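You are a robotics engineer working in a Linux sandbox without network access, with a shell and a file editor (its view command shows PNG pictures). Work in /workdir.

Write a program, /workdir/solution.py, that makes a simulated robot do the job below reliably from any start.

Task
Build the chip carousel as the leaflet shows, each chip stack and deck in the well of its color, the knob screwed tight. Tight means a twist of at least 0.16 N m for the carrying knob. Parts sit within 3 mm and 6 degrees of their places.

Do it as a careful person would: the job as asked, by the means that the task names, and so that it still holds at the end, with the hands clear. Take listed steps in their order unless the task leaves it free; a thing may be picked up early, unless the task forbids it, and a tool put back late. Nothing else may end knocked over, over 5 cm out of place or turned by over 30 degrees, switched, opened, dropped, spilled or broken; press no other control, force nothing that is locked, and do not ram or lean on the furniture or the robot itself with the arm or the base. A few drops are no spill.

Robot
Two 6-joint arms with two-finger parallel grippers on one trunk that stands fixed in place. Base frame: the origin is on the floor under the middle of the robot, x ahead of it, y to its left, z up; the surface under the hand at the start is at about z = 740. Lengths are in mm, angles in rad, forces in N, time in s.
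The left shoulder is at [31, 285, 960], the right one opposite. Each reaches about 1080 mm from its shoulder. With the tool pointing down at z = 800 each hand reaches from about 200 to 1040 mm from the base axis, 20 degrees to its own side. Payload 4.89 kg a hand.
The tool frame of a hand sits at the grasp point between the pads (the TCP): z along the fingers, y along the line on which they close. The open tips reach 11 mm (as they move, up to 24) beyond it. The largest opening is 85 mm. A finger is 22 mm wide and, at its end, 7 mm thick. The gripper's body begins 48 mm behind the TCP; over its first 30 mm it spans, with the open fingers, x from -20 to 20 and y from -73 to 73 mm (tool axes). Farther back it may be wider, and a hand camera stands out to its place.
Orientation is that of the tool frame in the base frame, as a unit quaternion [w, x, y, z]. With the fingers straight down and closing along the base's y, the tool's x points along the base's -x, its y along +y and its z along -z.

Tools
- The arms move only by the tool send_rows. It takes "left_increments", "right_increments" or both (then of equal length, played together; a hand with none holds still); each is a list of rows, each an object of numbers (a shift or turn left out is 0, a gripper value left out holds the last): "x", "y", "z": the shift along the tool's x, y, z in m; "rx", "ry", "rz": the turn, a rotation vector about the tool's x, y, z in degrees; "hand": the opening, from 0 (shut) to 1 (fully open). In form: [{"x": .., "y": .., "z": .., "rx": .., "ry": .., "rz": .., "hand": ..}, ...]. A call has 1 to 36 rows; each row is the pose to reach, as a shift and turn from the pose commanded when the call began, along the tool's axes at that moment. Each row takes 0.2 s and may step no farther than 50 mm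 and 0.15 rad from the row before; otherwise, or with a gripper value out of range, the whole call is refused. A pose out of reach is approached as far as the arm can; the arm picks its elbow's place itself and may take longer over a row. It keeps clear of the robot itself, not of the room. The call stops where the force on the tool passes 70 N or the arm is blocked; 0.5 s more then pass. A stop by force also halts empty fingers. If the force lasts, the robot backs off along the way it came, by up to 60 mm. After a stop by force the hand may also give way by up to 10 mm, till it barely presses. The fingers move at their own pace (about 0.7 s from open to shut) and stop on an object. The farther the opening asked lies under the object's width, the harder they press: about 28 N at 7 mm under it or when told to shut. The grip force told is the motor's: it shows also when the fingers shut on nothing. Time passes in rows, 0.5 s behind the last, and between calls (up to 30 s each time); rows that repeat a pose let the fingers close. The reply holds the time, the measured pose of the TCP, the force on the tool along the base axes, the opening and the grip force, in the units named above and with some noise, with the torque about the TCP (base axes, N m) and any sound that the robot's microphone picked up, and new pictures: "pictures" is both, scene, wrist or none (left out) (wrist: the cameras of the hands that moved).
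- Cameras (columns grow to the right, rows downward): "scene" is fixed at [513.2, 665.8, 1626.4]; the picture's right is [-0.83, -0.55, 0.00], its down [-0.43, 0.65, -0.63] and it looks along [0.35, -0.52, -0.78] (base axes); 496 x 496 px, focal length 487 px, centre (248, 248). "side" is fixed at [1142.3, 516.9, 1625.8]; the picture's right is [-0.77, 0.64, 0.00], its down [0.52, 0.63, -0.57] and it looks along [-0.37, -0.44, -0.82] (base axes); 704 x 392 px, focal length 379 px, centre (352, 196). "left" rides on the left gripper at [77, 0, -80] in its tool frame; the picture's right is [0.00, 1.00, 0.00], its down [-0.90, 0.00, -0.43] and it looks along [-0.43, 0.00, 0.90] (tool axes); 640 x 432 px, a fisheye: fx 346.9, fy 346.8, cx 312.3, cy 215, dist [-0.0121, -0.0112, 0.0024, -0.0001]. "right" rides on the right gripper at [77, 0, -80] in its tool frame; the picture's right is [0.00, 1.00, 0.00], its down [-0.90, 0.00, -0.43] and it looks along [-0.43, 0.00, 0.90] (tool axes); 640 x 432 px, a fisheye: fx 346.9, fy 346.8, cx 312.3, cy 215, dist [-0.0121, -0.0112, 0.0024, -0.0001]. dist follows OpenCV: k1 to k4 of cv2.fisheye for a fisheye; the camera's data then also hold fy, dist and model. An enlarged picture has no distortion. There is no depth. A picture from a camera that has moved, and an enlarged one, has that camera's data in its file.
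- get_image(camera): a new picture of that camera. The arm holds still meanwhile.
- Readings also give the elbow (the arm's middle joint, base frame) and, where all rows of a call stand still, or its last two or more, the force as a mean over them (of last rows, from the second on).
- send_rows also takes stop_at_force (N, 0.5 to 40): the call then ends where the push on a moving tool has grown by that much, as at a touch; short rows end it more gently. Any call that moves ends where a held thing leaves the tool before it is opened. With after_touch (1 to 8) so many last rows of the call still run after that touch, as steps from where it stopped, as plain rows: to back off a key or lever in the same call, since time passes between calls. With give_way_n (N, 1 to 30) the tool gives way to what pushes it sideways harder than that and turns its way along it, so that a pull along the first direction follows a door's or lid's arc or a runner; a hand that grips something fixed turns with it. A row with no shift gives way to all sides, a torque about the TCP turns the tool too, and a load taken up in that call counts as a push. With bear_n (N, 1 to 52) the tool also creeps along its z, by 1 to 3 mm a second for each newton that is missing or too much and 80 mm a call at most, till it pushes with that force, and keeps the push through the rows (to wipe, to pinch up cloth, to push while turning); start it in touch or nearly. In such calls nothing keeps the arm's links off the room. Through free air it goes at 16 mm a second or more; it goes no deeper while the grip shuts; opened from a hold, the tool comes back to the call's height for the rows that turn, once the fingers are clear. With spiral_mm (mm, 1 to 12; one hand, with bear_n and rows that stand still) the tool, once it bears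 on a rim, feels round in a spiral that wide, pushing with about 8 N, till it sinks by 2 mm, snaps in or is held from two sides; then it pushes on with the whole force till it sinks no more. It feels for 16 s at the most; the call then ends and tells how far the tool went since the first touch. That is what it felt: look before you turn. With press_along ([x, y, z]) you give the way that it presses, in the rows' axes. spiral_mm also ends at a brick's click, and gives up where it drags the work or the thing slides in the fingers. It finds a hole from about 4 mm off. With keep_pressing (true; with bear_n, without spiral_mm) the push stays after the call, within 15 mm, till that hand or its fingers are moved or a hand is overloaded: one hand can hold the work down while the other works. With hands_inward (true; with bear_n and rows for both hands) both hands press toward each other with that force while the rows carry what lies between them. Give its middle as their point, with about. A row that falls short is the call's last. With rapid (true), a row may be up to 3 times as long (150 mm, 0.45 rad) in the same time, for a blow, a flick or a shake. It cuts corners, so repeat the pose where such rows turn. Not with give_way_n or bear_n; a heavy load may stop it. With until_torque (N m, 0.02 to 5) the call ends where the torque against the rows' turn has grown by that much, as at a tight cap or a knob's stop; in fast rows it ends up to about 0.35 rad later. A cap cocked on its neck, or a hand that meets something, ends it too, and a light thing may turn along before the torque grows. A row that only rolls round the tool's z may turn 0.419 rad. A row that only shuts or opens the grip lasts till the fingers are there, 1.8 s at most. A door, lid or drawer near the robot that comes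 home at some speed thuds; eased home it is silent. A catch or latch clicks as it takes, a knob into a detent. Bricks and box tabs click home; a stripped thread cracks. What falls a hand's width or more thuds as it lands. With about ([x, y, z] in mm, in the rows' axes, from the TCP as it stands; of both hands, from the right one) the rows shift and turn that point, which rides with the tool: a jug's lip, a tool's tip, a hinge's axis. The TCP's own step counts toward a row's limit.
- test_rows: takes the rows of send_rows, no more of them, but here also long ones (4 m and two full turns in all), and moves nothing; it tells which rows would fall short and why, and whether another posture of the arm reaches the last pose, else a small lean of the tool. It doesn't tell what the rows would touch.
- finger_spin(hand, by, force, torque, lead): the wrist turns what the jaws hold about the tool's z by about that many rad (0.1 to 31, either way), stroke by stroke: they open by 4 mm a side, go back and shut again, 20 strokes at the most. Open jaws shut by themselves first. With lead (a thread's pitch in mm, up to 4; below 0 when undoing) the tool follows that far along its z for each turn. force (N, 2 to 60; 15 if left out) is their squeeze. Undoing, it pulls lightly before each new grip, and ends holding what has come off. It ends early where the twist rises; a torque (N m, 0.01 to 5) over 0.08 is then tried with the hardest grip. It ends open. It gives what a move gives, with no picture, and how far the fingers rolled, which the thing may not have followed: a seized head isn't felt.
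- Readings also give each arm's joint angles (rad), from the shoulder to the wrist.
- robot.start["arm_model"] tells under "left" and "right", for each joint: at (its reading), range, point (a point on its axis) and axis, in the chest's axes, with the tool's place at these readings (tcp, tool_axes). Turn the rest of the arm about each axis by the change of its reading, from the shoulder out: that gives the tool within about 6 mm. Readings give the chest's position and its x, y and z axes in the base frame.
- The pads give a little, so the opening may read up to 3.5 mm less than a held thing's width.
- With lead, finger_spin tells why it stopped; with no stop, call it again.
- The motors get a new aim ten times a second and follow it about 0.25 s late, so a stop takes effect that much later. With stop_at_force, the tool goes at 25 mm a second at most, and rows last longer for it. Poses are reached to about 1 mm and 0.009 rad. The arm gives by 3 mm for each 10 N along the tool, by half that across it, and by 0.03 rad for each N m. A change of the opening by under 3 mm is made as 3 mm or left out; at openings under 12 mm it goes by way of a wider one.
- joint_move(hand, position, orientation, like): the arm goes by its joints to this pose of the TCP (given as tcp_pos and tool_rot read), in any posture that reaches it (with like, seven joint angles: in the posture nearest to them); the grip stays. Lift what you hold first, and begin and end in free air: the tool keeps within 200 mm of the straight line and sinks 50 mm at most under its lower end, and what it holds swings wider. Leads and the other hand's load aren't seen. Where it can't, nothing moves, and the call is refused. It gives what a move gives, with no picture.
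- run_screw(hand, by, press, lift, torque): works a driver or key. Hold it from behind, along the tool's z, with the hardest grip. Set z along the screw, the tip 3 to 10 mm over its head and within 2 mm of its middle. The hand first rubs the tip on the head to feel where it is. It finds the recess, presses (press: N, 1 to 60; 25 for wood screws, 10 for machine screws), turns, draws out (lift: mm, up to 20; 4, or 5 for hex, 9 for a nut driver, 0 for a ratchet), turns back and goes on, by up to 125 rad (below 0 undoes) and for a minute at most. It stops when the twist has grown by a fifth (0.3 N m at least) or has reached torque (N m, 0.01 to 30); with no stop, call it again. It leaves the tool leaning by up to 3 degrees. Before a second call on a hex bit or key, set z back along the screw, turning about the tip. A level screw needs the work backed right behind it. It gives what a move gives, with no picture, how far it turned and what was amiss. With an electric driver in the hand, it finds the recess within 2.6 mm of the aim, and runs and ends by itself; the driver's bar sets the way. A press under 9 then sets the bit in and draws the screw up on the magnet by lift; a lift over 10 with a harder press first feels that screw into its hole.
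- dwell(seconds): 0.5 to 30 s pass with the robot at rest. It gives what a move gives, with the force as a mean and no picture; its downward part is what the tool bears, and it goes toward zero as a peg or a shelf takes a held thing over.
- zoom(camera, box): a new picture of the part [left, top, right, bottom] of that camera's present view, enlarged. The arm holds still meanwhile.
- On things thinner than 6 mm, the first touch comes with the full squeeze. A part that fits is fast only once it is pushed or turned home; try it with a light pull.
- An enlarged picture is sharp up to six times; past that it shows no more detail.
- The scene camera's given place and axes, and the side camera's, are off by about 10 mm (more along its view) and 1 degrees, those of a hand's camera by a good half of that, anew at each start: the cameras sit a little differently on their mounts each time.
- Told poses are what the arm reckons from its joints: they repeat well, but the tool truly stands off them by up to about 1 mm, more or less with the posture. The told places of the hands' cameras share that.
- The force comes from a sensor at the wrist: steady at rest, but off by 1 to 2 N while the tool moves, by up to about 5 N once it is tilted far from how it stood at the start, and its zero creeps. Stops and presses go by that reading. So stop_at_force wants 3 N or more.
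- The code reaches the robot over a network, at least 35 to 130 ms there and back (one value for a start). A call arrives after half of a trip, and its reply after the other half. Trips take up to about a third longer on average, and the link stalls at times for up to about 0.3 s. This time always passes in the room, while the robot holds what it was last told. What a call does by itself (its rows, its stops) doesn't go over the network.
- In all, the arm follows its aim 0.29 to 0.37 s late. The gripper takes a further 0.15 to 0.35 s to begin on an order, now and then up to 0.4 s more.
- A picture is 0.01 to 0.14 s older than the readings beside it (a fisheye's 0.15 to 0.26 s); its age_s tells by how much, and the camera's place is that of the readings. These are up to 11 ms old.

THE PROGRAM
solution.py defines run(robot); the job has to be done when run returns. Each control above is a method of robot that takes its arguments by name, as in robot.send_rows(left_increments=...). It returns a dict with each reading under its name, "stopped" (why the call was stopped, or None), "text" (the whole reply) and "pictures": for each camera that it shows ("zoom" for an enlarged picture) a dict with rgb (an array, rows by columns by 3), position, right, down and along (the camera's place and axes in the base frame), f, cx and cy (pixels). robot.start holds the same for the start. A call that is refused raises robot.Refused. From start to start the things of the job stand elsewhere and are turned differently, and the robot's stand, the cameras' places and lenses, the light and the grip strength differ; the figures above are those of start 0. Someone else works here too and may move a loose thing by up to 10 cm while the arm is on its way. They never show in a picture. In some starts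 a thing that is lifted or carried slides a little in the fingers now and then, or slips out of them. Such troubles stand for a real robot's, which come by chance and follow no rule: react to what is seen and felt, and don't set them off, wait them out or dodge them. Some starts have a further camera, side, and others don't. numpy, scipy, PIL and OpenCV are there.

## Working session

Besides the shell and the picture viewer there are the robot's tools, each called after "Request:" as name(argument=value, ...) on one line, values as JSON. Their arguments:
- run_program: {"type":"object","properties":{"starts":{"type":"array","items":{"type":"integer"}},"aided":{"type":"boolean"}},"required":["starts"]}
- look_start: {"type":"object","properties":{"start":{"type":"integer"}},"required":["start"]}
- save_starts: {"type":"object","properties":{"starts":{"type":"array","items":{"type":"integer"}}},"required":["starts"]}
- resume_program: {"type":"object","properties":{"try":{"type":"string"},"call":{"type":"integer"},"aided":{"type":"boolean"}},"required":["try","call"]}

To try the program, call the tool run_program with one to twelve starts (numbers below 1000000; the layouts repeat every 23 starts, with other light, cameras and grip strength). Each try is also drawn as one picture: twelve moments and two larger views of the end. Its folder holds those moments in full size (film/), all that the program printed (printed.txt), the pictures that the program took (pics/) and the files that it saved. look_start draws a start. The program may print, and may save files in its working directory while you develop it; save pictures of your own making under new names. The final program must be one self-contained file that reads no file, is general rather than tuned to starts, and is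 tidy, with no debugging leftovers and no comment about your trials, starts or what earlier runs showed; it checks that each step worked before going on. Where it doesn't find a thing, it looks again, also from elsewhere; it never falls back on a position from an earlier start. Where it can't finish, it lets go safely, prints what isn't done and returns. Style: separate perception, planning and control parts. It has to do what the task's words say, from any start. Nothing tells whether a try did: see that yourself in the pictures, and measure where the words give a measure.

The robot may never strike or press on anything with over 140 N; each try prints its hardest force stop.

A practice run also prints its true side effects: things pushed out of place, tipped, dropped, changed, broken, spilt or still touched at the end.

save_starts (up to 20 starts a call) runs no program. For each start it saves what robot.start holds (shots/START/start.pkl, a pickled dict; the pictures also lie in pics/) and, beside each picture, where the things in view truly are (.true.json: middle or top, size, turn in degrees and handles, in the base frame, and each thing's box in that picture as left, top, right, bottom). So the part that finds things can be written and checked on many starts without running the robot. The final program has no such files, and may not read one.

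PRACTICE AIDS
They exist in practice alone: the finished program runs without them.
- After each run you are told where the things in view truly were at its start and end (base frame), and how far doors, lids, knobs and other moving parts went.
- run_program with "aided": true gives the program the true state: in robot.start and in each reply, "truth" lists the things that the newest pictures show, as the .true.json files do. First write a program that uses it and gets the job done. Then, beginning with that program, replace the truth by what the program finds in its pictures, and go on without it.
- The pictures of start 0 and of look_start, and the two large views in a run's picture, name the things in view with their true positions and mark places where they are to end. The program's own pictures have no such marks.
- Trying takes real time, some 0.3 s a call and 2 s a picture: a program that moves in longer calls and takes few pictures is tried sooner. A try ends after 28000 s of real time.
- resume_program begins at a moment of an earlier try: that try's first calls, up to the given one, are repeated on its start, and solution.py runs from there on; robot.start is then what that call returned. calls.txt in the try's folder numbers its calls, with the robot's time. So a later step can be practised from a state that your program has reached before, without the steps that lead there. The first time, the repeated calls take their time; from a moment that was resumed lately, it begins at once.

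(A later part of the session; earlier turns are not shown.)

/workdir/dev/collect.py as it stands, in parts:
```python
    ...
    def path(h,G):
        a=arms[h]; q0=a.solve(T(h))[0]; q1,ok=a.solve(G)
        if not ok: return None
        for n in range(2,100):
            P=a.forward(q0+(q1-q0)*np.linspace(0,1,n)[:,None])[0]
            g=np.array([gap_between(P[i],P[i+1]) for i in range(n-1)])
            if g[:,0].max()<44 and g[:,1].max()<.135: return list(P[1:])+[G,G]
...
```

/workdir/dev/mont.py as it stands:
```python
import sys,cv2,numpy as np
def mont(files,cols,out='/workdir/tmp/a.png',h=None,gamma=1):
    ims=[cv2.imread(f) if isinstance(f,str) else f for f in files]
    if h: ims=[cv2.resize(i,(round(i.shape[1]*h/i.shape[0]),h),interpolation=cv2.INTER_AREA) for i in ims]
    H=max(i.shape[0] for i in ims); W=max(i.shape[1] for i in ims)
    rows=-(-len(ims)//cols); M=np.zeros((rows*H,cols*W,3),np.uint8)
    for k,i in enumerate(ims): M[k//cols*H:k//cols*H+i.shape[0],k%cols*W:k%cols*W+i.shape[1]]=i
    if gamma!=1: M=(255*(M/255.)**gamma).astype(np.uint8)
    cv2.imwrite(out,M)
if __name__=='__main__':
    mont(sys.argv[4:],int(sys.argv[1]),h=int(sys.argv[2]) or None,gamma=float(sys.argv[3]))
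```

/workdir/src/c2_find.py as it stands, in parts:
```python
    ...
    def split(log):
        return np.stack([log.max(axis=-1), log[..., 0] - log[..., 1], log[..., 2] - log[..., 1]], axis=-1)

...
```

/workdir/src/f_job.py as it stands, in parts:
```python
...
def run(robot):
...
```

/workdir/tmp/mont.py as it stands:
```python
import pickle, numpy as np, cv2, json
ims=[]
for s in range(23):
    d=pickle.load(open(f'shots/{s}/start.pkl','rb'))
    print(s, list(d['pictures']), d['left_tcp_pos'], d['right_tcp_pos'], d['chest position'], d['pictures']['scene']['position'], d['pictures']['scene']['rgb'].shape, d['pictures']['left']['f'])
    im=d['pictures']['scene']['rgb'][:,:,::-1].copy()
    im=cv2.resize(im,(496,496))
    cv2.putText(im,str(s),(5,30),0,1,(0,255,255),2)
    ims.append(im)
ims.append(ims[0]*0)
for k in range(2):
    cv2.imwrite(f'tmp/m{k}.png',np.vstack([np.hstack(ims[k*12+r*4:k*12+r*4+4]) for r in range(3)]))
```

View /workdir/runs/023_start209/film.png

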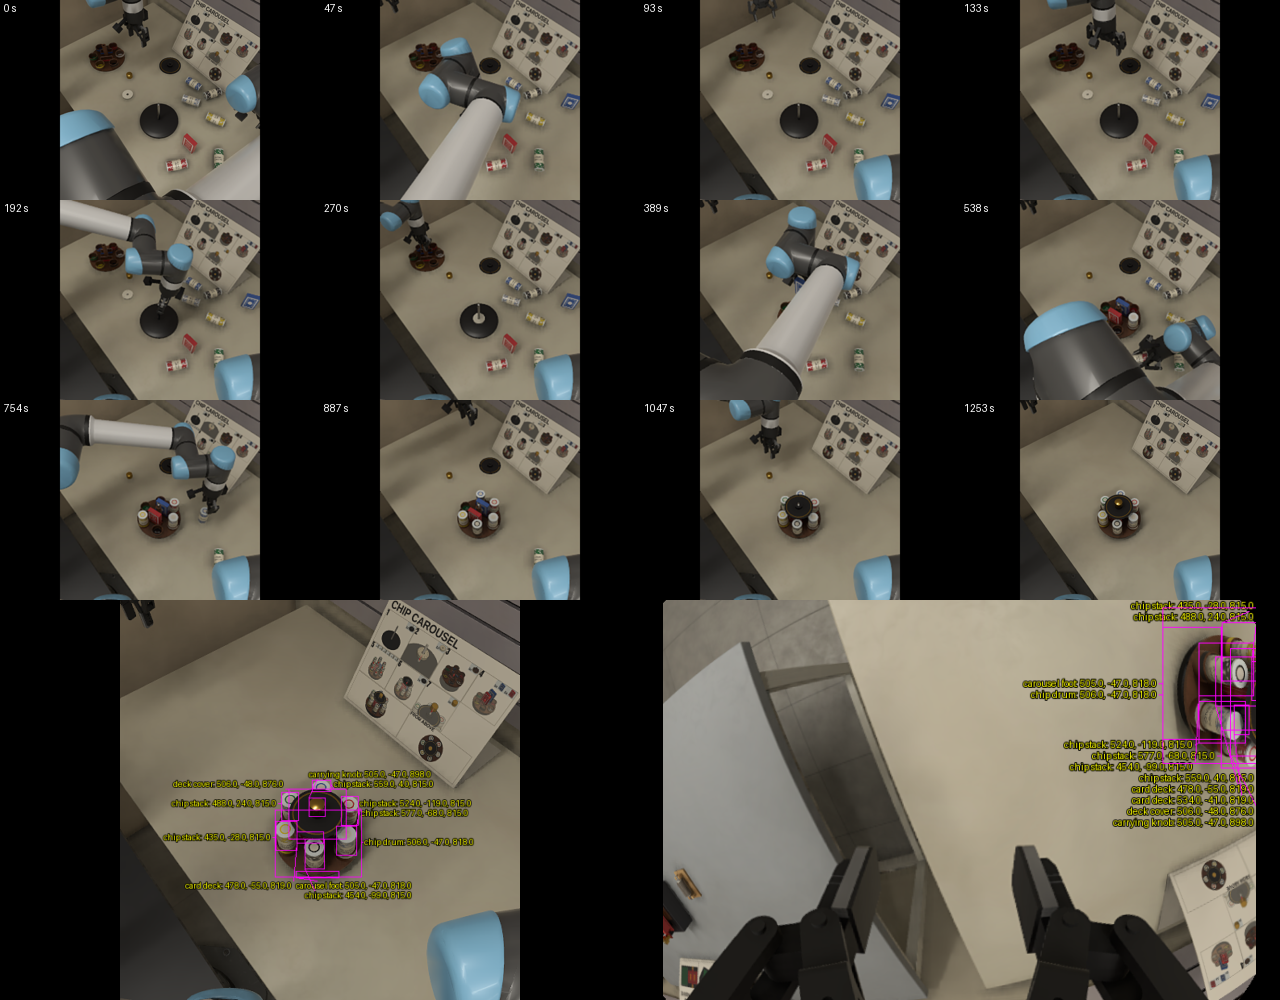

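```bash
cd /workdir; cat > dev/check_end.py <<'EOF'
import sys,numpy as np
# per line: start | foot race 6 stacks 2 decks drum cover knob (x y each) | deck yaws, drum yaw
for l in open(sys.argv[1]):
    s,p,a=l.split('|'); P=np.array(p.split(),float).reshape(-1,2); d1,d2,yaw=map(float,a.split())
    foot,race,st,dk,drum,cov,kn=P[0],P[1],P[2:8],P[8:10],P[10],P[11],P[12]
    at=lambda r,deg: drum+r*np.array([np.cos(np.radians(yaw+deg)),np.sin(np.radians(yaw+deg))])
    n=np.linalg.norm
    print(s,'stacks %.1f'%max(n(st[i]-at(74,60*i)) for i in range(6)),'decks %.1f'%max(n(dk[0]-at(29,-90)),n(dk[1]-at(29,90))),
          'deck turn %.0f'%max(abs((d-yaw+90)%180-90) for d in (d1,d2)),'axis parts %.1f'%max(n(x-foot) for x in (race,drum,cov,kn)))
EOF
cat > tmp/end023.txt <<'EOF'
200|631 247 632 247 696 210 696 283 632 322 568 283 569 210 632 173 618 222 647 272 632 247 631 246 631 247|-30 -30 -30
201|805 250 805 251 742 289 740 215 803 177 868 211 870 286 807 325 820 276 790 226 805 251 805 250 805 250|-32 148 148
202|749 203 749 203 767 275 697 255 679 184 732 133 803 153 821 224 778 197 722 211 749 204 749 204 749 203|76 -105 76
203|737 259 738 259 726 186 795 212 808 286 749 332 680 306 669 233 710 263 767 254 738 259 738 259 737 259|-99 81 -99
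204|805 200 806 200 768 264 732 199 770 136 844 137 880 201 842 265 831 215 781 186 806 200 805 200 805 200|121 121 121
205|755 100 755 100 757 26 821 64 820 138 755 174 692 137 692 63 727 101 785 101 756 100 755 100 755 100|-90 -90 -90
206|630 77 631 77 668 141 594 141 558 77 594 14 668 13 705 77 657 63 607 92 631 77 630 77 630 77|60 60 60
207|805 100 806 100 768 163 731 99 768 36 842 36 878 99 842 163 830 114 780 85 805 100 805 100 805 100|120 -60 120
208|705 50 705 50 779 49 743 113 669 114 632 51 667 -13 742 -14 704 20 705 78 705 50 704 50 705 50|0 0 -1
209|505 -47 505 -48 524 -119 577 -68 559 4 488 24 435 -28 454 -99 478 -55 534 -41 506 -47 506 -48 505 -47|-75 105 -75
210|738 206 738 207 702 141 776 142 813 207 775 270 700 269 664 205 713 220 764 192 738 206 738 206 738 206|-119 60 -119
211|755 200 755 200 793 264 719 264 682 200 719 136 793 135 829 200 781 185 731 214 756 200 755 200 755 200|60 -120 60
EOF
python3 dev/check_end.py tmp/end023.txt
python3 - <<'EOF'
import glob,os,subprocess
fs=[]
for r in sorted(glob.glob('/workdir/runs/023_*')):
    z=sorted(glob.glob(r+'/pics/*_zoom.png'),key=lambda f:int(os.path.basename(f).split('_')[0]))
    fs.append(z[-5])
subprocess.run(['python3','/workdir/dev/mont.py','4','400','0.7',*fs])
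EOF
```

```text
200 stacks 1.1 decks 0.5 deck turn 0 axis parts 1.0
201 stacks 1.3 decks 0.5 deck turn 0 axis parts 1.0
202 stacks 1.3 decks 1.1 deck turn 1 axis parts 1.0
203 stacks 1.0 decks 0.8 deck turn 0 axis parts 1.0
204 stacks 0.7 decks 0.9 deck turn 0 axis parts 1.0
205 stacks 1.4 decks 1.0 deck turn 0 axis parts 1.0
206 stacks 1.1 decks 1.2 deck turn 0 axis parts 1.0
207 stacks 1.4 decks 0.5 deck turn 0 axis parts 1.0
208 stacks 1.3 decks 1.1 deck turn 1 axis parts 1.0
209 stacks 1.9 decks 1.5 deck turn 0 axis parts 1.4
210 stacks 1.3 decks 0.6 deck turn 1 axis parts 1.0
211 stacks 1.0 decks 0.5 deck turn 0 axis parts 1.0
```

View /workdir/tmp/a.png

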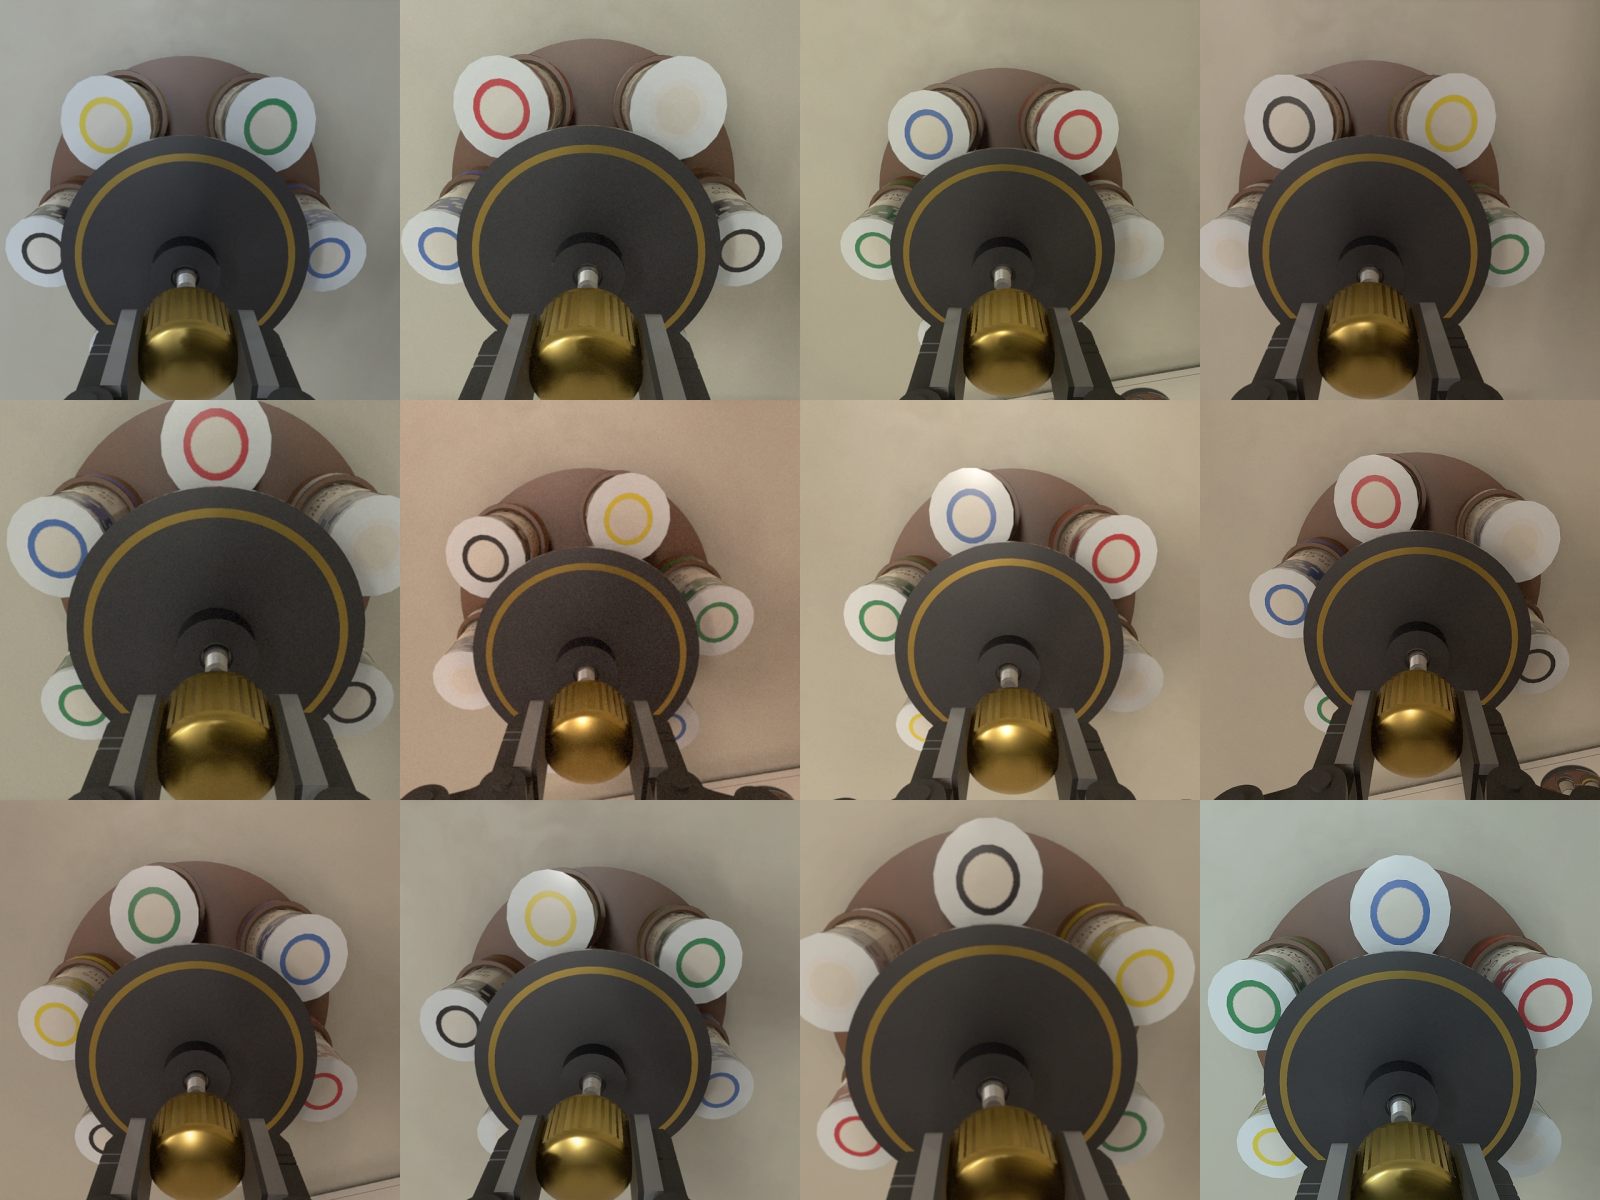

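Request:
run_program(starts=[212,213,214,215,216,217,218,219,220,221,222])

```text
start 212: the program ran to its end; ended at 1191 s after 549 calls; force stops 0; side effects: none; picture: runs/024_start212/film.png
truly, at the start (base frame, mm): carousel foot middle [755.0, 150.0, 818.0], turned -90.0 degrees; ball race middle [955.0, 150.0, 745.0], turned -153.0 degrees; chip stack middle [764.0, -20.0, 760.0], turned -144.0 degrees; chip stack middle [944.0, 28.0, 760.0], turned 148.0 degrees; chip stack middle [515.0, -128.0, 760.0], turned 42.0 degrees; chip stack middle [608.0, 251.0, 760.0], turned -131.0 degrees; chip stack middle [569.0, 120.0, 760.0], turned 176.0 degrees; chip stack middle [733.0, -205.0, 760.0], turned 96.0 degrees; card deck middle [919.0, -195.0, 785.0], turned -21.0 degrees; card deck middle [560.0, -44.0, 785.0], turned 20.0 degrees; chip drum middle [702.0, 528.0, 790.0], turned 151.0 degrees; deck cover middle [912.0, 312.0, 748.0], turned -87.0 degrees; carrying knob middle [884.0, 156.0, 753.0], turned 123.0 degrees
truly, at the end (base frame, mm): carousel foot middle [755.0, 150.0, 818.0], turned -90.0 degrees; ball race middle [755.0, 150.0, 763.0], turned -138.0 degrees; chip stack middle [719.0, 215.0, 815.0], turned 149.0 degrees; chip stack middle [682.0, 150.0, 815.0], turned -136.0 degrees; chip stack middle [719.0, 87.0, 815.0], turned -150.0 degrees; chip stack middle [793.0, 86.0, 815.0], turned 134.0 degrees; chip stack middle [830.0, 151.0, 815.0], turned 166.0 degrees; chip stack middle [792.0, 216.0, 815.0], turned -150.0 degrees; card deck middle [780.0, 165.0, 819.0], turned -59.0 degrees; card deck middle [730.0, 137.0, 819.0], turned 120.0 degrees; chip drum middle [755.0, 151.0, 818.0], turned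 120.0 degrees; deck cover middle [755.0, 151.0, 876.0], turned -104.0 degrees; carrying knob middle [755.0, 150.0, 898.0], turned -100.0 degrees
The carousel is built and its knob is tight.

start 213: the program ran to its end; ended at 1147 s after 527 calls; force stops 0; side effects: none; picture: runs/024_start213/film.png
truly, at the start (base frame, mm): carousel foot middle [705.0, 150.0, 818.0], turned -90.0 degrees; ball race middle [551.0, 144.0, 745.0], turned -52.0 degrees; chip stack middle [480.0, -97.0, 760.0], turned 21.0 degrees; chip stack middle [836.0, -73.0, 760.0], turned 80.0 degrees; chip stack middle [711.0, -55.0, 760.0], turned -9.0 degrees; chip stack middle [841.0, 188.0, 760.0], turned 23.0 degrees; chip stack middle [618.0, -91.0, 760.0], turned 41.0 degrees; chip stack middle [530.0, 279.0, 760.0], turned 159.0 degrees; card deck middle [630.0, -245.0, 785.0], turned 36.0 degrees; card deck middle [841.0, 85.0, 785.0], turned 178.0 degrees; chip drum middle [645.0, 496.0, 790.0], turned -118.0 degrees; deck cover middle [872.0, 309.0, 748.0], turned -91.0 degrees; carrying knob middle [861.0, 13.0, 753.0], turned 18.0 degrees
truly, at the end (base frame, mm): carousel foot middle [705.0, 150.0, 818.0], turned -90.0 degrees; ball race middle [705.0, 150.0, 763.0], turned -38.0 degrees; chip stack middle [641.0, 114.0, 815.0], turned -166.0 degrees; chip stack middle [705.0, 76.0, 815.0], turned -46.0 degrees; chip stack middle [769.0, 111.0, 815.0], turned 164.0 degrees; chip stack middle [770.0, 186.0, 815.0], turned 20.0 degrees; chip stack middle [708.0, 224.0, 815.0], turned -31.0 degrees; chip stack middle [642.0, 188.0, 815.0], turned 164.0 degrees; card deck middle [692.0, 175.0, 819.0], turned 29.0 degrees; card deck middle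 [719.0, 124.0, 819.0], turned -151.0 degrees; chip drum middle [705.0, 150.0, 818.0], turned -151.0 degrees; deck cover middle [705.0, 150.0, 876.0], turned -107.0 degrees; carrying knob middle [705.0, 150.0, 898.0], turned 25.0 degrees
The carousel is built and its knob is tight.

start 214: the program ran to its end; ended at 1181 s after 522 calls; force stops 0; side effects: none; picture: runs/024_start214/film.png
truly, at the start (base frame, mm): carousel foot middle [805.0, 50.0, 818.0], turned -90.0 degrees; ball race middle [973.0, 22.0, 745.0], turned -167.0 degrees; chip stack middle [688.0, -342.0, 760.0], turned -32.0 degrees; chip stack middle [790.0, -167.0, 760.0], turned -6.0 degrees; chip stack middle [961.0, -73.0, 760.0], turned -159.0 degrees; chip stack middle [648.0, 144.0, 760.0], turned -124.0 degrees; chip stack middle [815.0, -286.0, 760.0], turned 95.0 degrees; chip stack middle [644.0, -253.0, 760.0], turned 54.0 degrees; card deck middle [678.0, 2.0, 785.0], turned 70.0 degrees; card deck middle [916.0, -294.0, 785.0], turned -123.0 degrees; chip drum middle [746.0, 355.0, 790.0], turned 55.0 degrees; deck cover middle [975.0, 163.0, 748.0], turned -82.0 degrees; carrying knob middle [908.0, -172.0, 753.0], turned 164.0 degrees
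truly, at the end (base frame, mm): carousel foot middle [805.0, 50.0, 818.0], turned -90.0 degrees; ball race middle [806.0, 49.0, 763.0], turned -137.0 degrees; chip stack middle [858.0, 103.0, 815.0], turned -105.0 degrees; chip stack middle [786.0, 120.0, 815.0], turned -180.0 degrees; chip stack middle [734.0, 68.0, 815.0], turned -174.0 degrees; chip stack middle [753.0, -4.0, 815.0], turned -151.0 degrees; chip stack middle [825.0, -21.0, 815.0], turned -75.0 degrees; chip stack middle [877.0, 31.0, 815.0], turned -90.0 degrees; card deck middle [827.0, 30.0, 819.0], turned 45.0 degrees; card deck middle [785.0, 71.0, 819.0], turned -135.0 degrees; chip drum middle [805.0, 50.0, 818.0], turned 45.0 degrees; deck cover middle [804.0, 50.0, 876.0], turned -82.0 degrees; carrying knob middle [805.0, 50.0, 898.0], turned -179.0 degrees
The carousel is built and its knob is tight.

start 215: the program ran to its end; ended at 1212 s after 544 calls; force stops 0; side effects: none; picture: runs/024_start215/film.png
truly, at the start (base frame, mm): carousel foot middle [805.0, 150.0, 818.0], turned -90.0 degrees; ball race middle [559.0, 199.0, 745.0], turned 94.0 degrees; chip stack middle [762.0, -234.0, 760.0], turned 100.0 degrees; chip stack middle [759.0, -125.0, 760.0], turned -146.0 degrees; chip stack middle [604.0, 85.0, 760.0], turned 14.0 degrees; chip stack middle [1011.0, 72.0, 760.0], turned 1.0 degrees; chip stack middle [615.0, -149.0, 760.0], turned 73.0 degrees; chip stack middle [742.0, 284.0, 760.0], turned 85.0 degrees; card deck middle [871.0, -99.0, 785.0], turned -89.0 degrees; card deck middle [937.0, -77.0, 785.0], turned -111.0 degrees; chip drum middle [726.0, 499.0, 790.0], turned 146.0 degrees; deck cover middle [958.0, 323.0,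 748.0], turned -92.0 degrees; carrying knob middle [739.0, 2.0, 753.0], turned -69.0 degrees
truly, at the end (base frame, mm): carousel foot middle [805.0, 150.0, 818.0], turned -90.0 degrees; ball race middle [805.0, 150.0, 763.0], turned 94.0 degrees; chip stack middle [811.0, 224.0, 815.0], turned 161.0 degrees; chip stack middle [744.0, 192.0, 815.0], turned -123.0 degrees; chip stack middle [739.0, 118.0, 815.0], turned 176.0 degrees; chip stack middle [801.0, 77.0, 815.0], turned -115.0 degrees; chip stack middle [868.0, 109.0, 815.0], turned -34.0 degrees; chip stack middle [872.0, 183.0, 815.0], turned -171.0 degrees; card deck middle [835.0, 149.0, 819.0], turned -94.0 degrees; card deck middle [777.0, 152.0, 819.0], turned -94.0 degrees; chip drum middle [806.0, 150.0, 818.0], turned 86.0 degrees; deck cover middle [805.0, 151.0, 876.0], turned -94.0 degrees; carrying knob middle [805.0, 150.0, 898.0], turned -87.0 degrees
drum: the drum isn't where it was
The carousel is built and its knob is tight.

start 216: the program ran to its end; ended at 1168 s after 512 calls; force stops 0; side effects: none; picture: runs/024_start216/film.png
truly, at the start (base frame, mm): carousel foot middle [653.0, 127.0, 818.0], turned 92.0 degrees; ball race middle [807.0, 64.0, 745.0], turned -47.0 degrees; chip stack middle [751.0, -24.0, 760.0], turned -43.0 degrees; chip stack middle [969.0, -69.0, 760.0], turned 172.0 degrees; chip stack middle [682.0, -127.0, 760.0], turned -27.0 degrees; chip stack middle [921.0, 75.0, 760.0], turned -154.0 degrees; chip stack middle [833.0, -139.0, 760.0], turned -33.0 degrees; chip stack middle [844.0, -280.0, 760.0], turned -166.0 degrees; card deck middle [854.0, -32.0, 785.0], turned 166.0 degrees; card deck middle [681.0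, -250.0, 785.0], turned -82.0 degrees; chip drum middle [624.0, 375.0, 790.0], turned 12.0 degrees; deck cover middle [901.0, 273.0, 748.0], turned 174.0 degrees; carrying knob middle [910.0, 394.0, 753.0], turned -57.0 degrees
truly, at the end (base frame, mm): carousel foot middle [653.0, 127.0, 818.0], turned 92.0 degrees; ball race middle [653.0, 127.0, 763.0], turned 13.0 degrees; chip stack middle [725.0, 108.0, 815.0], turned 165.0 degrees; chip stack middle [704.0, 179.0, 815.0], turned -134.0 degrees; chip stack middle [633.0, 197.0, 815.0], turned -179.0 degrees; chip stack middle [581.0, 146.0, 815.0], turned 171.0 degrees; chip stack middle [600.0, 74.0, 815.0], turned 15.0 degrees; chip stack middle [672.0, 55.0, 815.0], turned -180.0 degrees; card deck middle [645.0, 98.0, 819.0], turned -15.0 degrees; card deck middle [660.0, 154.0, 819.0], turned 165.0 degrees; chip drum middle [652.0, 127.0, 818.0], turned -15.0 degrees; deck cover middle [653.0, 127.0, 876.0], turned 166.0 degrees; carrying knob middle [653.0, 127.0, 898.0], turned -63.0 degrees
The carousel is built and its knob is tight.

start 217: the program ran to its end; ended at 1137 s after 508 calls; force stops 0; side effects: none; picture: runs/024_start217/film.png
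truly, at the start (base frame, mm): carousel foot middle [736.0, 211.0, 818.0], turned -84.0 degrees; ball race middle [792.0, 360.0, 745.0], turned 71.0 degrees; chip stack middle [557.0, -136.0, 760.0], turned -123.0 degrees; chip stack middle [807.0, 48.0, 760.0], turned 34.0 degrees; chip stack middle [651.0, -231.0, 760.0], turned -98.0 degrees; chip stack middle [542.0, 243.0, 760.0], turned 36.0 degrees; chip stack middle [942.0, 95.0, 760.0], turned 16.0 degrees; chip stack middle [947.0, -119.0, 760.0], turned 70.0 degrees; card deck middle [912.0, 188.0, 785.0], turned 160.0 degrees; card deck middle [621.0, 67.0, 785.0], turned -124.0 degrees; chip drum middle [675.0, 554.0, 790.0], turned -89.0 degrees; deck cover middle [927.0, 376.0, 748.0], turned -86.0 degrees; carrying knob middle [731.0, 49.0, 753.0], turned 164.0 degrees
truly, at the end (base frame, mm): carousel foot middle [736.0, 211.0, 818.0], turned -84.0 degrees; chip stack middle [699.0, 148.0, 815.0], turned 39.0 degrees; chip stack middle [772.0, 145.0, 815.0], turned 148.0 degrees; chip stack middle [811.0, 209.0, 815.0], turned -136.0 degrees; chip stack middle [775.0, 274.0, 815.0], turned -136.0 degrees; chip stack middle [701.0, 275.0, 815.0], turned -32.0 degrees; chip stack middle [663.0, 212.0, 815.0], turned -151.0 degrees; card deck middle [712.0, 225.0, 819.0], turned 59.0 degrees; card deck middle [762.0, 196.0, 819.0], turned -122.0 degrees; chip drum middle [737.0, 211.0, 818.0], turned -121.0 degrees; deck cover middle [736.0, 211.0, 876.0], turned -91.0 degrees; carrying knob middle [736.0, 211.0, 898.0], turned 101.0 degrees
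The carousel is built and its knob is tight.

start 218: the program ran to its end; ended at 1177 s after 529 calls; force stops 0; side effects: none; picture: runs/024_start218/film.png
truly, at the start (base frame, mm): carousel foot middle [806.0, 158.0, 818.0], turned -85.0 degrees; ball race middle [722.0, 358.0, 745.0], turned 5.0 degrees; chip stack middle [915.0, -155.0, 760.0], turned -46.0 degrees; chip stack middle [827.0, -221.0, 760.0], turned 11.0 degrees; chip stack middle [636.0, -198.0, 760.0], turned -15.0 degrees; chip stack middle [856.0, -17.0, 760.0], turned -143.0 degrees; chip stack middle [598.0, 74.0, 760.0], turned 172.0 degrees; chip stack middle [820.0, 327.0, 760.0], turned -139.0 degrees; card deck middle [951.0, 215.0, 785.0], turned -58.0 degrees; card deck middle [629.0, -17.0, 785.0], turned -60.0 degrees; chip drum middle [875.0, 577.0, 790.0], turned 75.0 degrees; deck cover middle [959.0, 373.0, 748.0], turned -102.0 degrees; carrying knob middle [968.0, 113.0, 753.0], turned -42.0 degrees
truly, at the end (base frame, mm): carousel foot middle [806.0, 158.0, 818.0], turned -85.0 degrees; ball race middle [806.0, 158.0, 763.0], turned -10.0 degrees; chip stack middle [859.0, 211.0, 815.0], turned -105.0 degrees; chip stack middle [788.0, 229.0, 815.0], turned -179.0 degrees; chip stack middle [736.0, 178.0, 815.0], turned 165.0 degrees; chip stack middle [755.0, 107.0, 815.0], turned -135.0 degrees; chip stack middle [825.0, 86.0, 815.0], turned 134.0 degrees; chip stack middle [878.0, 139.0, 815.0], turned -1.0 degrees; card deck middle [828.0, 138.0, 819.0], turned 45.0 degrees; card deck middle [787.0, 179.0, 819.0], turned -136.0 degrees; chip drum middle [807.0, 158.0, 818.0], turned 45.0 degrees; deck cover middle [807.0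, 158.0, 876.0], turned -117.0 degrees; carrying knob middle [806.0, 158.0, 898.0], turned -9.0 degrees
The carousel is built and its knob is tight.

start 219: the program ran to its end; ended at 1117 s after 513 calls; force stops 0; side effects: none; picture: runs/024_start219/film.png
truly, at the start (base frame, mm): carousel foot middle [705.0, 200.0, 818.0], turned -90.0 degrees; ball race middle [715.0, 350.0, 745.0], turned 21.0 degrees; chip stack middle [716.0, 41.0, 760.0], turned 57.0 degrees; chip stack middle [666.0, -250.0, 760.0], turned -74.0 degrees; chip stack middle [562.0, -43.0, 760.0], turned -34.0 degrees; chip stack middle [850.0, 49.0, 760.0], turned 42.0 degrees; chip stack middle [592.0, -152.0, 760.0], turned -10.0 degrees; chip stack middle [521.0, 141.0, 760.0], turned 77.0 degrees; card deck middle [842.0, 170.0, 785.0], turned 68.0 degrees; card deck middle [850.0, -154.0, 785.0], turned -126.0 degrees; chip drum middle [785.0, 591.0, 790.0], turned 165.0 degrees; deck cover middle [861.0, 364.0, 748.0], turned -91.0 degrees; carrying knob middle [798.0, -75.0, 753.0], turned -93.0 degrees; leaflet middle [1040.0, 179.0, 873.0], turned -89.0 degrees
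truly, at the end (base frame, mm): carousel foot middle [705.0, 200.0, 818.0], turned -90.0 degrees; ball race middle [706.0, 200.0, 763.0], turned -13.0 degrees; chip stack middle [653.0, 251.0, 815.0], turned 149.0 degrees; chip stack middle [634.0, 180.0, 815.0], turned 46.0 degrees; chip stack middle [688.0, 128.0, 815.0], turned -131.0 degrees; chip stack middle [759.0, 148.0, 815.0], turned -164.0 degrees; chip stack middle [778.0, 220.0, 815.0], turned 45.0 degrees; chip stack middle [724.0, 271.0, 815.0], turned -135.0 degrees; card deck middle [726.0, 220.0, 819.0], turned 137.0 degrees; card deck middle [686.0, 179.0, 819.0], turned -43.0 degrees; chip drum middle [706.0, 200.0, 818.0], turned 136.0 degrees; deck cover middle [705.0, 200.0, 876.0], turned -105.0 degrees; carrying knob middle [705.0, 200.0, 898.0], turned -68.0 degrees
The carousel is built and its knob is tight.

start 220: the program ran to its end; ended at 1185 s after 519 calls; force stops 0; side effects: none; picture: runs/024_start220/film.png
truly, at the start (base frame, mm): carousel foot middle [763.0, 14.0, 818.0], turned -100.0 degrees; ball race middle [617.0, 287.0, 745.0], turned 77.0 degrees; chip stack middle [893.0, -347.0, 760.0], turned -6.0 degrees; chip stack middle [674.0, -296.0, 760.0], turned -105.0 degrees; chip stack middle [765.0, -176.0, 760.0], turned 5.0 degrees; chip stack middle [911.0, -150.0, 760.0], turned -177.0 degrees; chip stack middle [540.0, -117.0, 760.0], turned -97.0 degrees; chip stack middle [542.0, 96.0, 760.0], turned -180.0 degrees; card deck middle [632.0, -147.0, 785.0], turned 73.0 degrees; card deck middle [773.0, -358.0, 785.0], turned 94.0 degrees; chip drum middle [815.0, 451.0, 790.0], turned -124.0 degrees; deck cover middle [802.0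, 205.0, 748.0], turned -116.0 degrees; carrying knob middle [588.0, -10.0, 753.0], turned -5.0 degrees
truly, at the end (base frame, mm): carousel foot middle [763.0, 14.0, 818.0], turned -100.0 degrees; chip stack middle [693.0, -5.0, 815.0], turned -151.0 degrees; chip stack middle [744.0, -58.0, 815.0], turned -60.0 degrees; chip stack middle [815.0, -38.0, 815.0], turned 180.0 degrees; chip stack middle [835.0, 33.0, 815.0], turned -135.0 degrees; chip stack middle [783.0, 85.0, 815.0], turned -15.0 degrees; chip stack middle [712.0, 66.0, 815.0], turned 163.0 degrees; card deck middle [756.0, 41.0, 819.0], turned 15.0 degrees; card deck middle [771.0, -14.0, 819.0], turned -165.0 degrees; chip drum middle [763.0, 14.0, 818.0], turned -165.0 degrees; deck cover middle [763.0, 14.0, 876.0], turned -130.0 degrees; carrying knob middle [763.0, 14.0, 898.0], turned 19.0 degrees
The carousel is built and its knob is tight.

start 221: the program ran to its end; ended at 1239 s after 542 calls; force stops 0; side effects: none; picture: runs/024_start221/film.png
truly, at the start (base frame, mm): carousel foot middle [742.0, 204.0, 818.0], turned -90.0 degrees; ball race middle [596.0, 387.0, 745.0], turned -58.0 degrees; chip stack middle [598.0, -78.0, 760.0], turned 30.0 degrees; chip stack middle [793.0, -124.0, 760.0], turned 148.0 degrees; chip stack middle [687.0, 1.0, 760.0], turned -15.0 degrees; chip stack middle [941.0, -55.0, 760.0], turned -85.0 degrees; chip stack middle [836.0, -3.0, 760.0], turned 27.0 degrees; chip stack middle [886.0, -194.0, 760.0], turned -11.0 degrees; card deck middle [905.0, 105.0, 785.0], turned 144.0 degrees; card deck middle [678.0, -172.0, 785.0], turned 36.0 degrees; chip drum middle [836.0, 467.0, 790.0], turned -129.0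 degrees; deck cover middle [909.0, 216.0, 748.0], turned -93.0 degrees; carrying knob middle [607.0, 214.0, 753.0], turned 127.0 degrees
truly, at the end (base frame, mm): carousel foot middle [742.0, 204.0, 818.0], turned -90.0 degrees; ball race middle [742.0, 205.0, 763.0], turned -73.0 degrees; chip stack middle [679.0, 167.0, 815.0], turned 51.0 degrees; chip stack middle [743.0, 131.0, 815.0], turned 149.0 degrees; chip stack middle [808.0, 168.0, 815.0], turned 166.0 degrees; chip stack middle [806.0, 242.0, 815.0], turned 41.0 degrees; chip stack middle [742.0, 278.0, 815.0], turned 136.0 degrees; chip stack middle [678.0, 241.0, 815.0], turned -151.0 degrees; card deck middle [728.0, 230.0, 819.0], turned 30.0 degrees; card deck middle [757.0, 179.0, 819.0], turned 30.0 degrees; chip drum middle [742.0, 205.0, 818.0], turned -150.0 degrees; deck cover middle [742.0, 204.0, 876.0], turned -46.0 degrees; carrying knob middle [742.0, 204.0, 898.0], turned 165.0 degrees
The carousel is built and its knob is tight.

start 222: the program ran to its end; ended at 1333 s after 600 calls; force stops 0; side effects: none; picture: runs/024_start222/film.png
truly, at the start (base frame, mm): carousel foot middle [790.0, 116.0, 818.0], turned -91.0 degrees; ball race middle [635.0, 226.0, 745.0], turned 15.0 degrees; chip stack middle [649.0, 81.0, 760.0], turned -177.0 degrees; chip stack middle [811.0, -46.0, 760.0], turned 66.0 degrees; chip stack middle [910.0, -207.0, 760.0], turned -2.0 degrees; chip stack middle [1009.0, 6.0, 760.0], turned -23.0 degrees; chip stack middle [677.0, -71.0, 760.0], turned 54.0 degrees; chip stack middle [969.0, 118.0, 760.0], turned -70.0 degrees; card deck middle [982.0, -120.0, 785.0], turned 142.0 degrees; card deck middle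 [629.0, 6.0, 785.0], turned -11.0 degrees; chip drum middle [770.0, 429.0, 790.0], turned -103.0 degrees; deck cover middle [975.0, 288.0, 748.0], turned -93.0 degrees; carrying knob middle [755.0, -230.0, 753.0], turned 29.0 degrees
truly, at the end (base frame, mm): carousel foot middle [790.0, 116.0, 818.0], turned -91.0 degrees; ball race middle [790.0, 116.0, 763.0], turned 0.0 degrees; chip stack middle [739.0, 65.0, 815.0], turned -165.0 degrees; chip stack middle [810.0, 45.0, 815.0], turned 164.0 degrees; chip stack middle [862.0, 98.0, 815.0], turned -149.0 degrees; chip stack middle [843.0, 169.0, 815.0], turned -15.0 degrees; chip stack middle [771.0, 187.0, 815.0], turned 180.0 degrees; chip stack middle [720.0, 135.0, 815.0], turned -2.0 degrees; card deck middle [770.0, 138.0, 819.0], turned 45.0 degrees; card deck middle [811.0, 96.0, 819.0], turned 45.0 degrees; chip drum middle [790.0, 117.0, 818.0], turned -135.0 degrees; deck cover middle [790.0, 117.0, 876.0], turned -105.0 degrees; carrying knob middle [790.0, 116.0, 898.0], turned 70.0 degrees
The carousel is built and its knob is tight.
```

```bash
cd /workdir && md5sum solution.py tmp/final_v1.py && wc -l solution.py && python3 -m py_compile solution.py && ls && cat dev/check_end.py && head -c 2500 tmp/end023.txt
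```

```text
4e161fbdf0d03bc28ab26ac6738253bf  solution.py
4e161fbdf0d03bc28ab26ac6738253bf  tmp/final_v1.py
1997 solution.py
__pycache__
dev
pics
runs
shots
solution.py
src
start0
tmp
import sys,numpy as np
# per line: start | foot race 6 stacks 2 decks drum cover knob (x y each) | deck yaws, drum yaw
for l in open(sys.argv[1]):
    s,p,a=l.split('|'); P=np.array(p.split(),float).reshape(-1,2); d1,d2,yaw=map(float,a.split())
    foot,race,st,dk,drum,cov,kn=P[0],P[1],P[2:8],P[8:10],P[10],P[11],P[12]
    at=lambda r,deg: drum+r*np.array([np.cos(np.radians(yaw+deg)),np.sin(np.radians(yaw+deg))])
    n=np.linalg.norm
    print(s,'stacks %.1f'%max(n(st[i]-at(74,60*i)) for i in range(6)),'decks %.1f'%max(n(dk[0]-at(29,-90)),n(dk[1]-at(29,90))),
          'deck turn %.0f'%max(abs((d-yaw+90)%180-90) for d in (d1,d2)),'axis parts %.1f'%max(n(x-foot) for x in (race,drum,cov,kn)))
200|631 247 632 247 696 210 696 283 632 322 568 283 569 210 632 173 618 222 647 272 632 247 631 246 631 247|-30 -30 -30
201|805 250 805 251 742 289 740 215 803 177 868 211 870 286 807 325 820 276 790 226 805 251 805 250 805 250|-32 148 148
202|749 203 749 203 767 275 697 255 679 184 732 133 803 153 821 224 778 197 722 211 749 204 749 204 749 203|76 -105 76
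203|737 259 738 259 726 186 795 212 808 286 749 332 680 306 669 233 710 263 767 254 738 259 738 259 737 259|-99 81 -99
204|805 200 806 200 768 264 732 199 770 136 844 137 880 201 842 265 831 215 781 186 806 200 805 200 805 200|121 121 121
205|755 100 755 100 757 26 821 64 820 138 755 174 692 137 692 63 727 101 785 101 756 100 755 100 755 100|-90 -90 -90
206|630 77 631 77 668 141 594 141 558 77 594 14 668 13 705 77 657 63 607 92 631 77 630 77 630 77|60 60 60
207|805 100 806 100 768 163 731 99 768 36 842 36 878 99 842 163 830 114 780 85 805 100 805 100 805 100|120 -60 120
208|705 50 705 50 779 49 743 113 669 114 632 51 667 -13 742 -14 704 20 705 78 705 50 704 50 705 50|0 0 -1
209|505 -47 505 -48 524 -119 577 -68 559 4 488 24 435 -28 454 -99 478 -55 534 -41 506 -47 506 -48 505 -47|-75 105 -75
210|738 206 738 207 702 141 776 142 813 207 775 270 700 269 664 205 713 220 764 192 738 206 738 206 738 206|-119 60 -119
211|755 200 755 200 793 264 719 264 682 200 719 136 793 135 829 200 781 185 731 214 756 200 755 200 755 200|60 -120 60
```

```bash
cd /workdir && ls -d */ && find . -maxdepth 2 -name '*024*' | head -30
```

```text
__pycache__/
dev/
pics/
runs/
shots/
src/
start0/
tmp/
./runs/024_start212
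./runs/024_start215
./runs/024_start222
./runs/024_start218
./runs/024_start216
./runs/024_start221
./runs/024_start220
./runs/024_start214
./runs/024_start217
./runs/024_start219
./runs/024_start213
```

```bash
cd /workdir && ls runs/024_start217 runs/024_start217/film && for s in 212 213 214 215 216 217 218 219 220 221 222; do echo "== $s"; cat runs/024_start$s/printed.txt; done; tail -5 runs/024_start217/calls.txt | cut -c1-300
```

```text
runs/024_start217:
calls.txt
film
film.png
pics
printed.txt
solution.py

runs/024_start217/film:
00_0s.png
01_43s.png
02_71s.png
03_126s.png
04_190s.png
05_245s.png
06_343s.png
07_430s.png
08_600s.png
09_824s.png
10_916s.png
11_1137s.png
== 212
The carousel is built and its knob is tight.
== 213
The carousel is built and its knob is tight.
== 214
The carousel is built and its knob is tight.
== 215
drum: the drum isn't where it was
The carousel is built and its knob is tight.
== 216
The carousel is built and its knob is tight.
== 217
The carousel is built and its knob is tight.
== 218
The carousel is built and its knob is tight.
== 219
The carousel is built and its knob is tight.
== 220
The carousel is built and its knob is tight.
== 221
The carousel is built and its knob is tight.
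== 222
The carousel is built and its knob is tight.
504 1128.0 s finger_spin
505 1130.2 s send_rows
506 1130.2 s zoom
507 1132.8 s send_rows
508 1137.0 s send_rows
```

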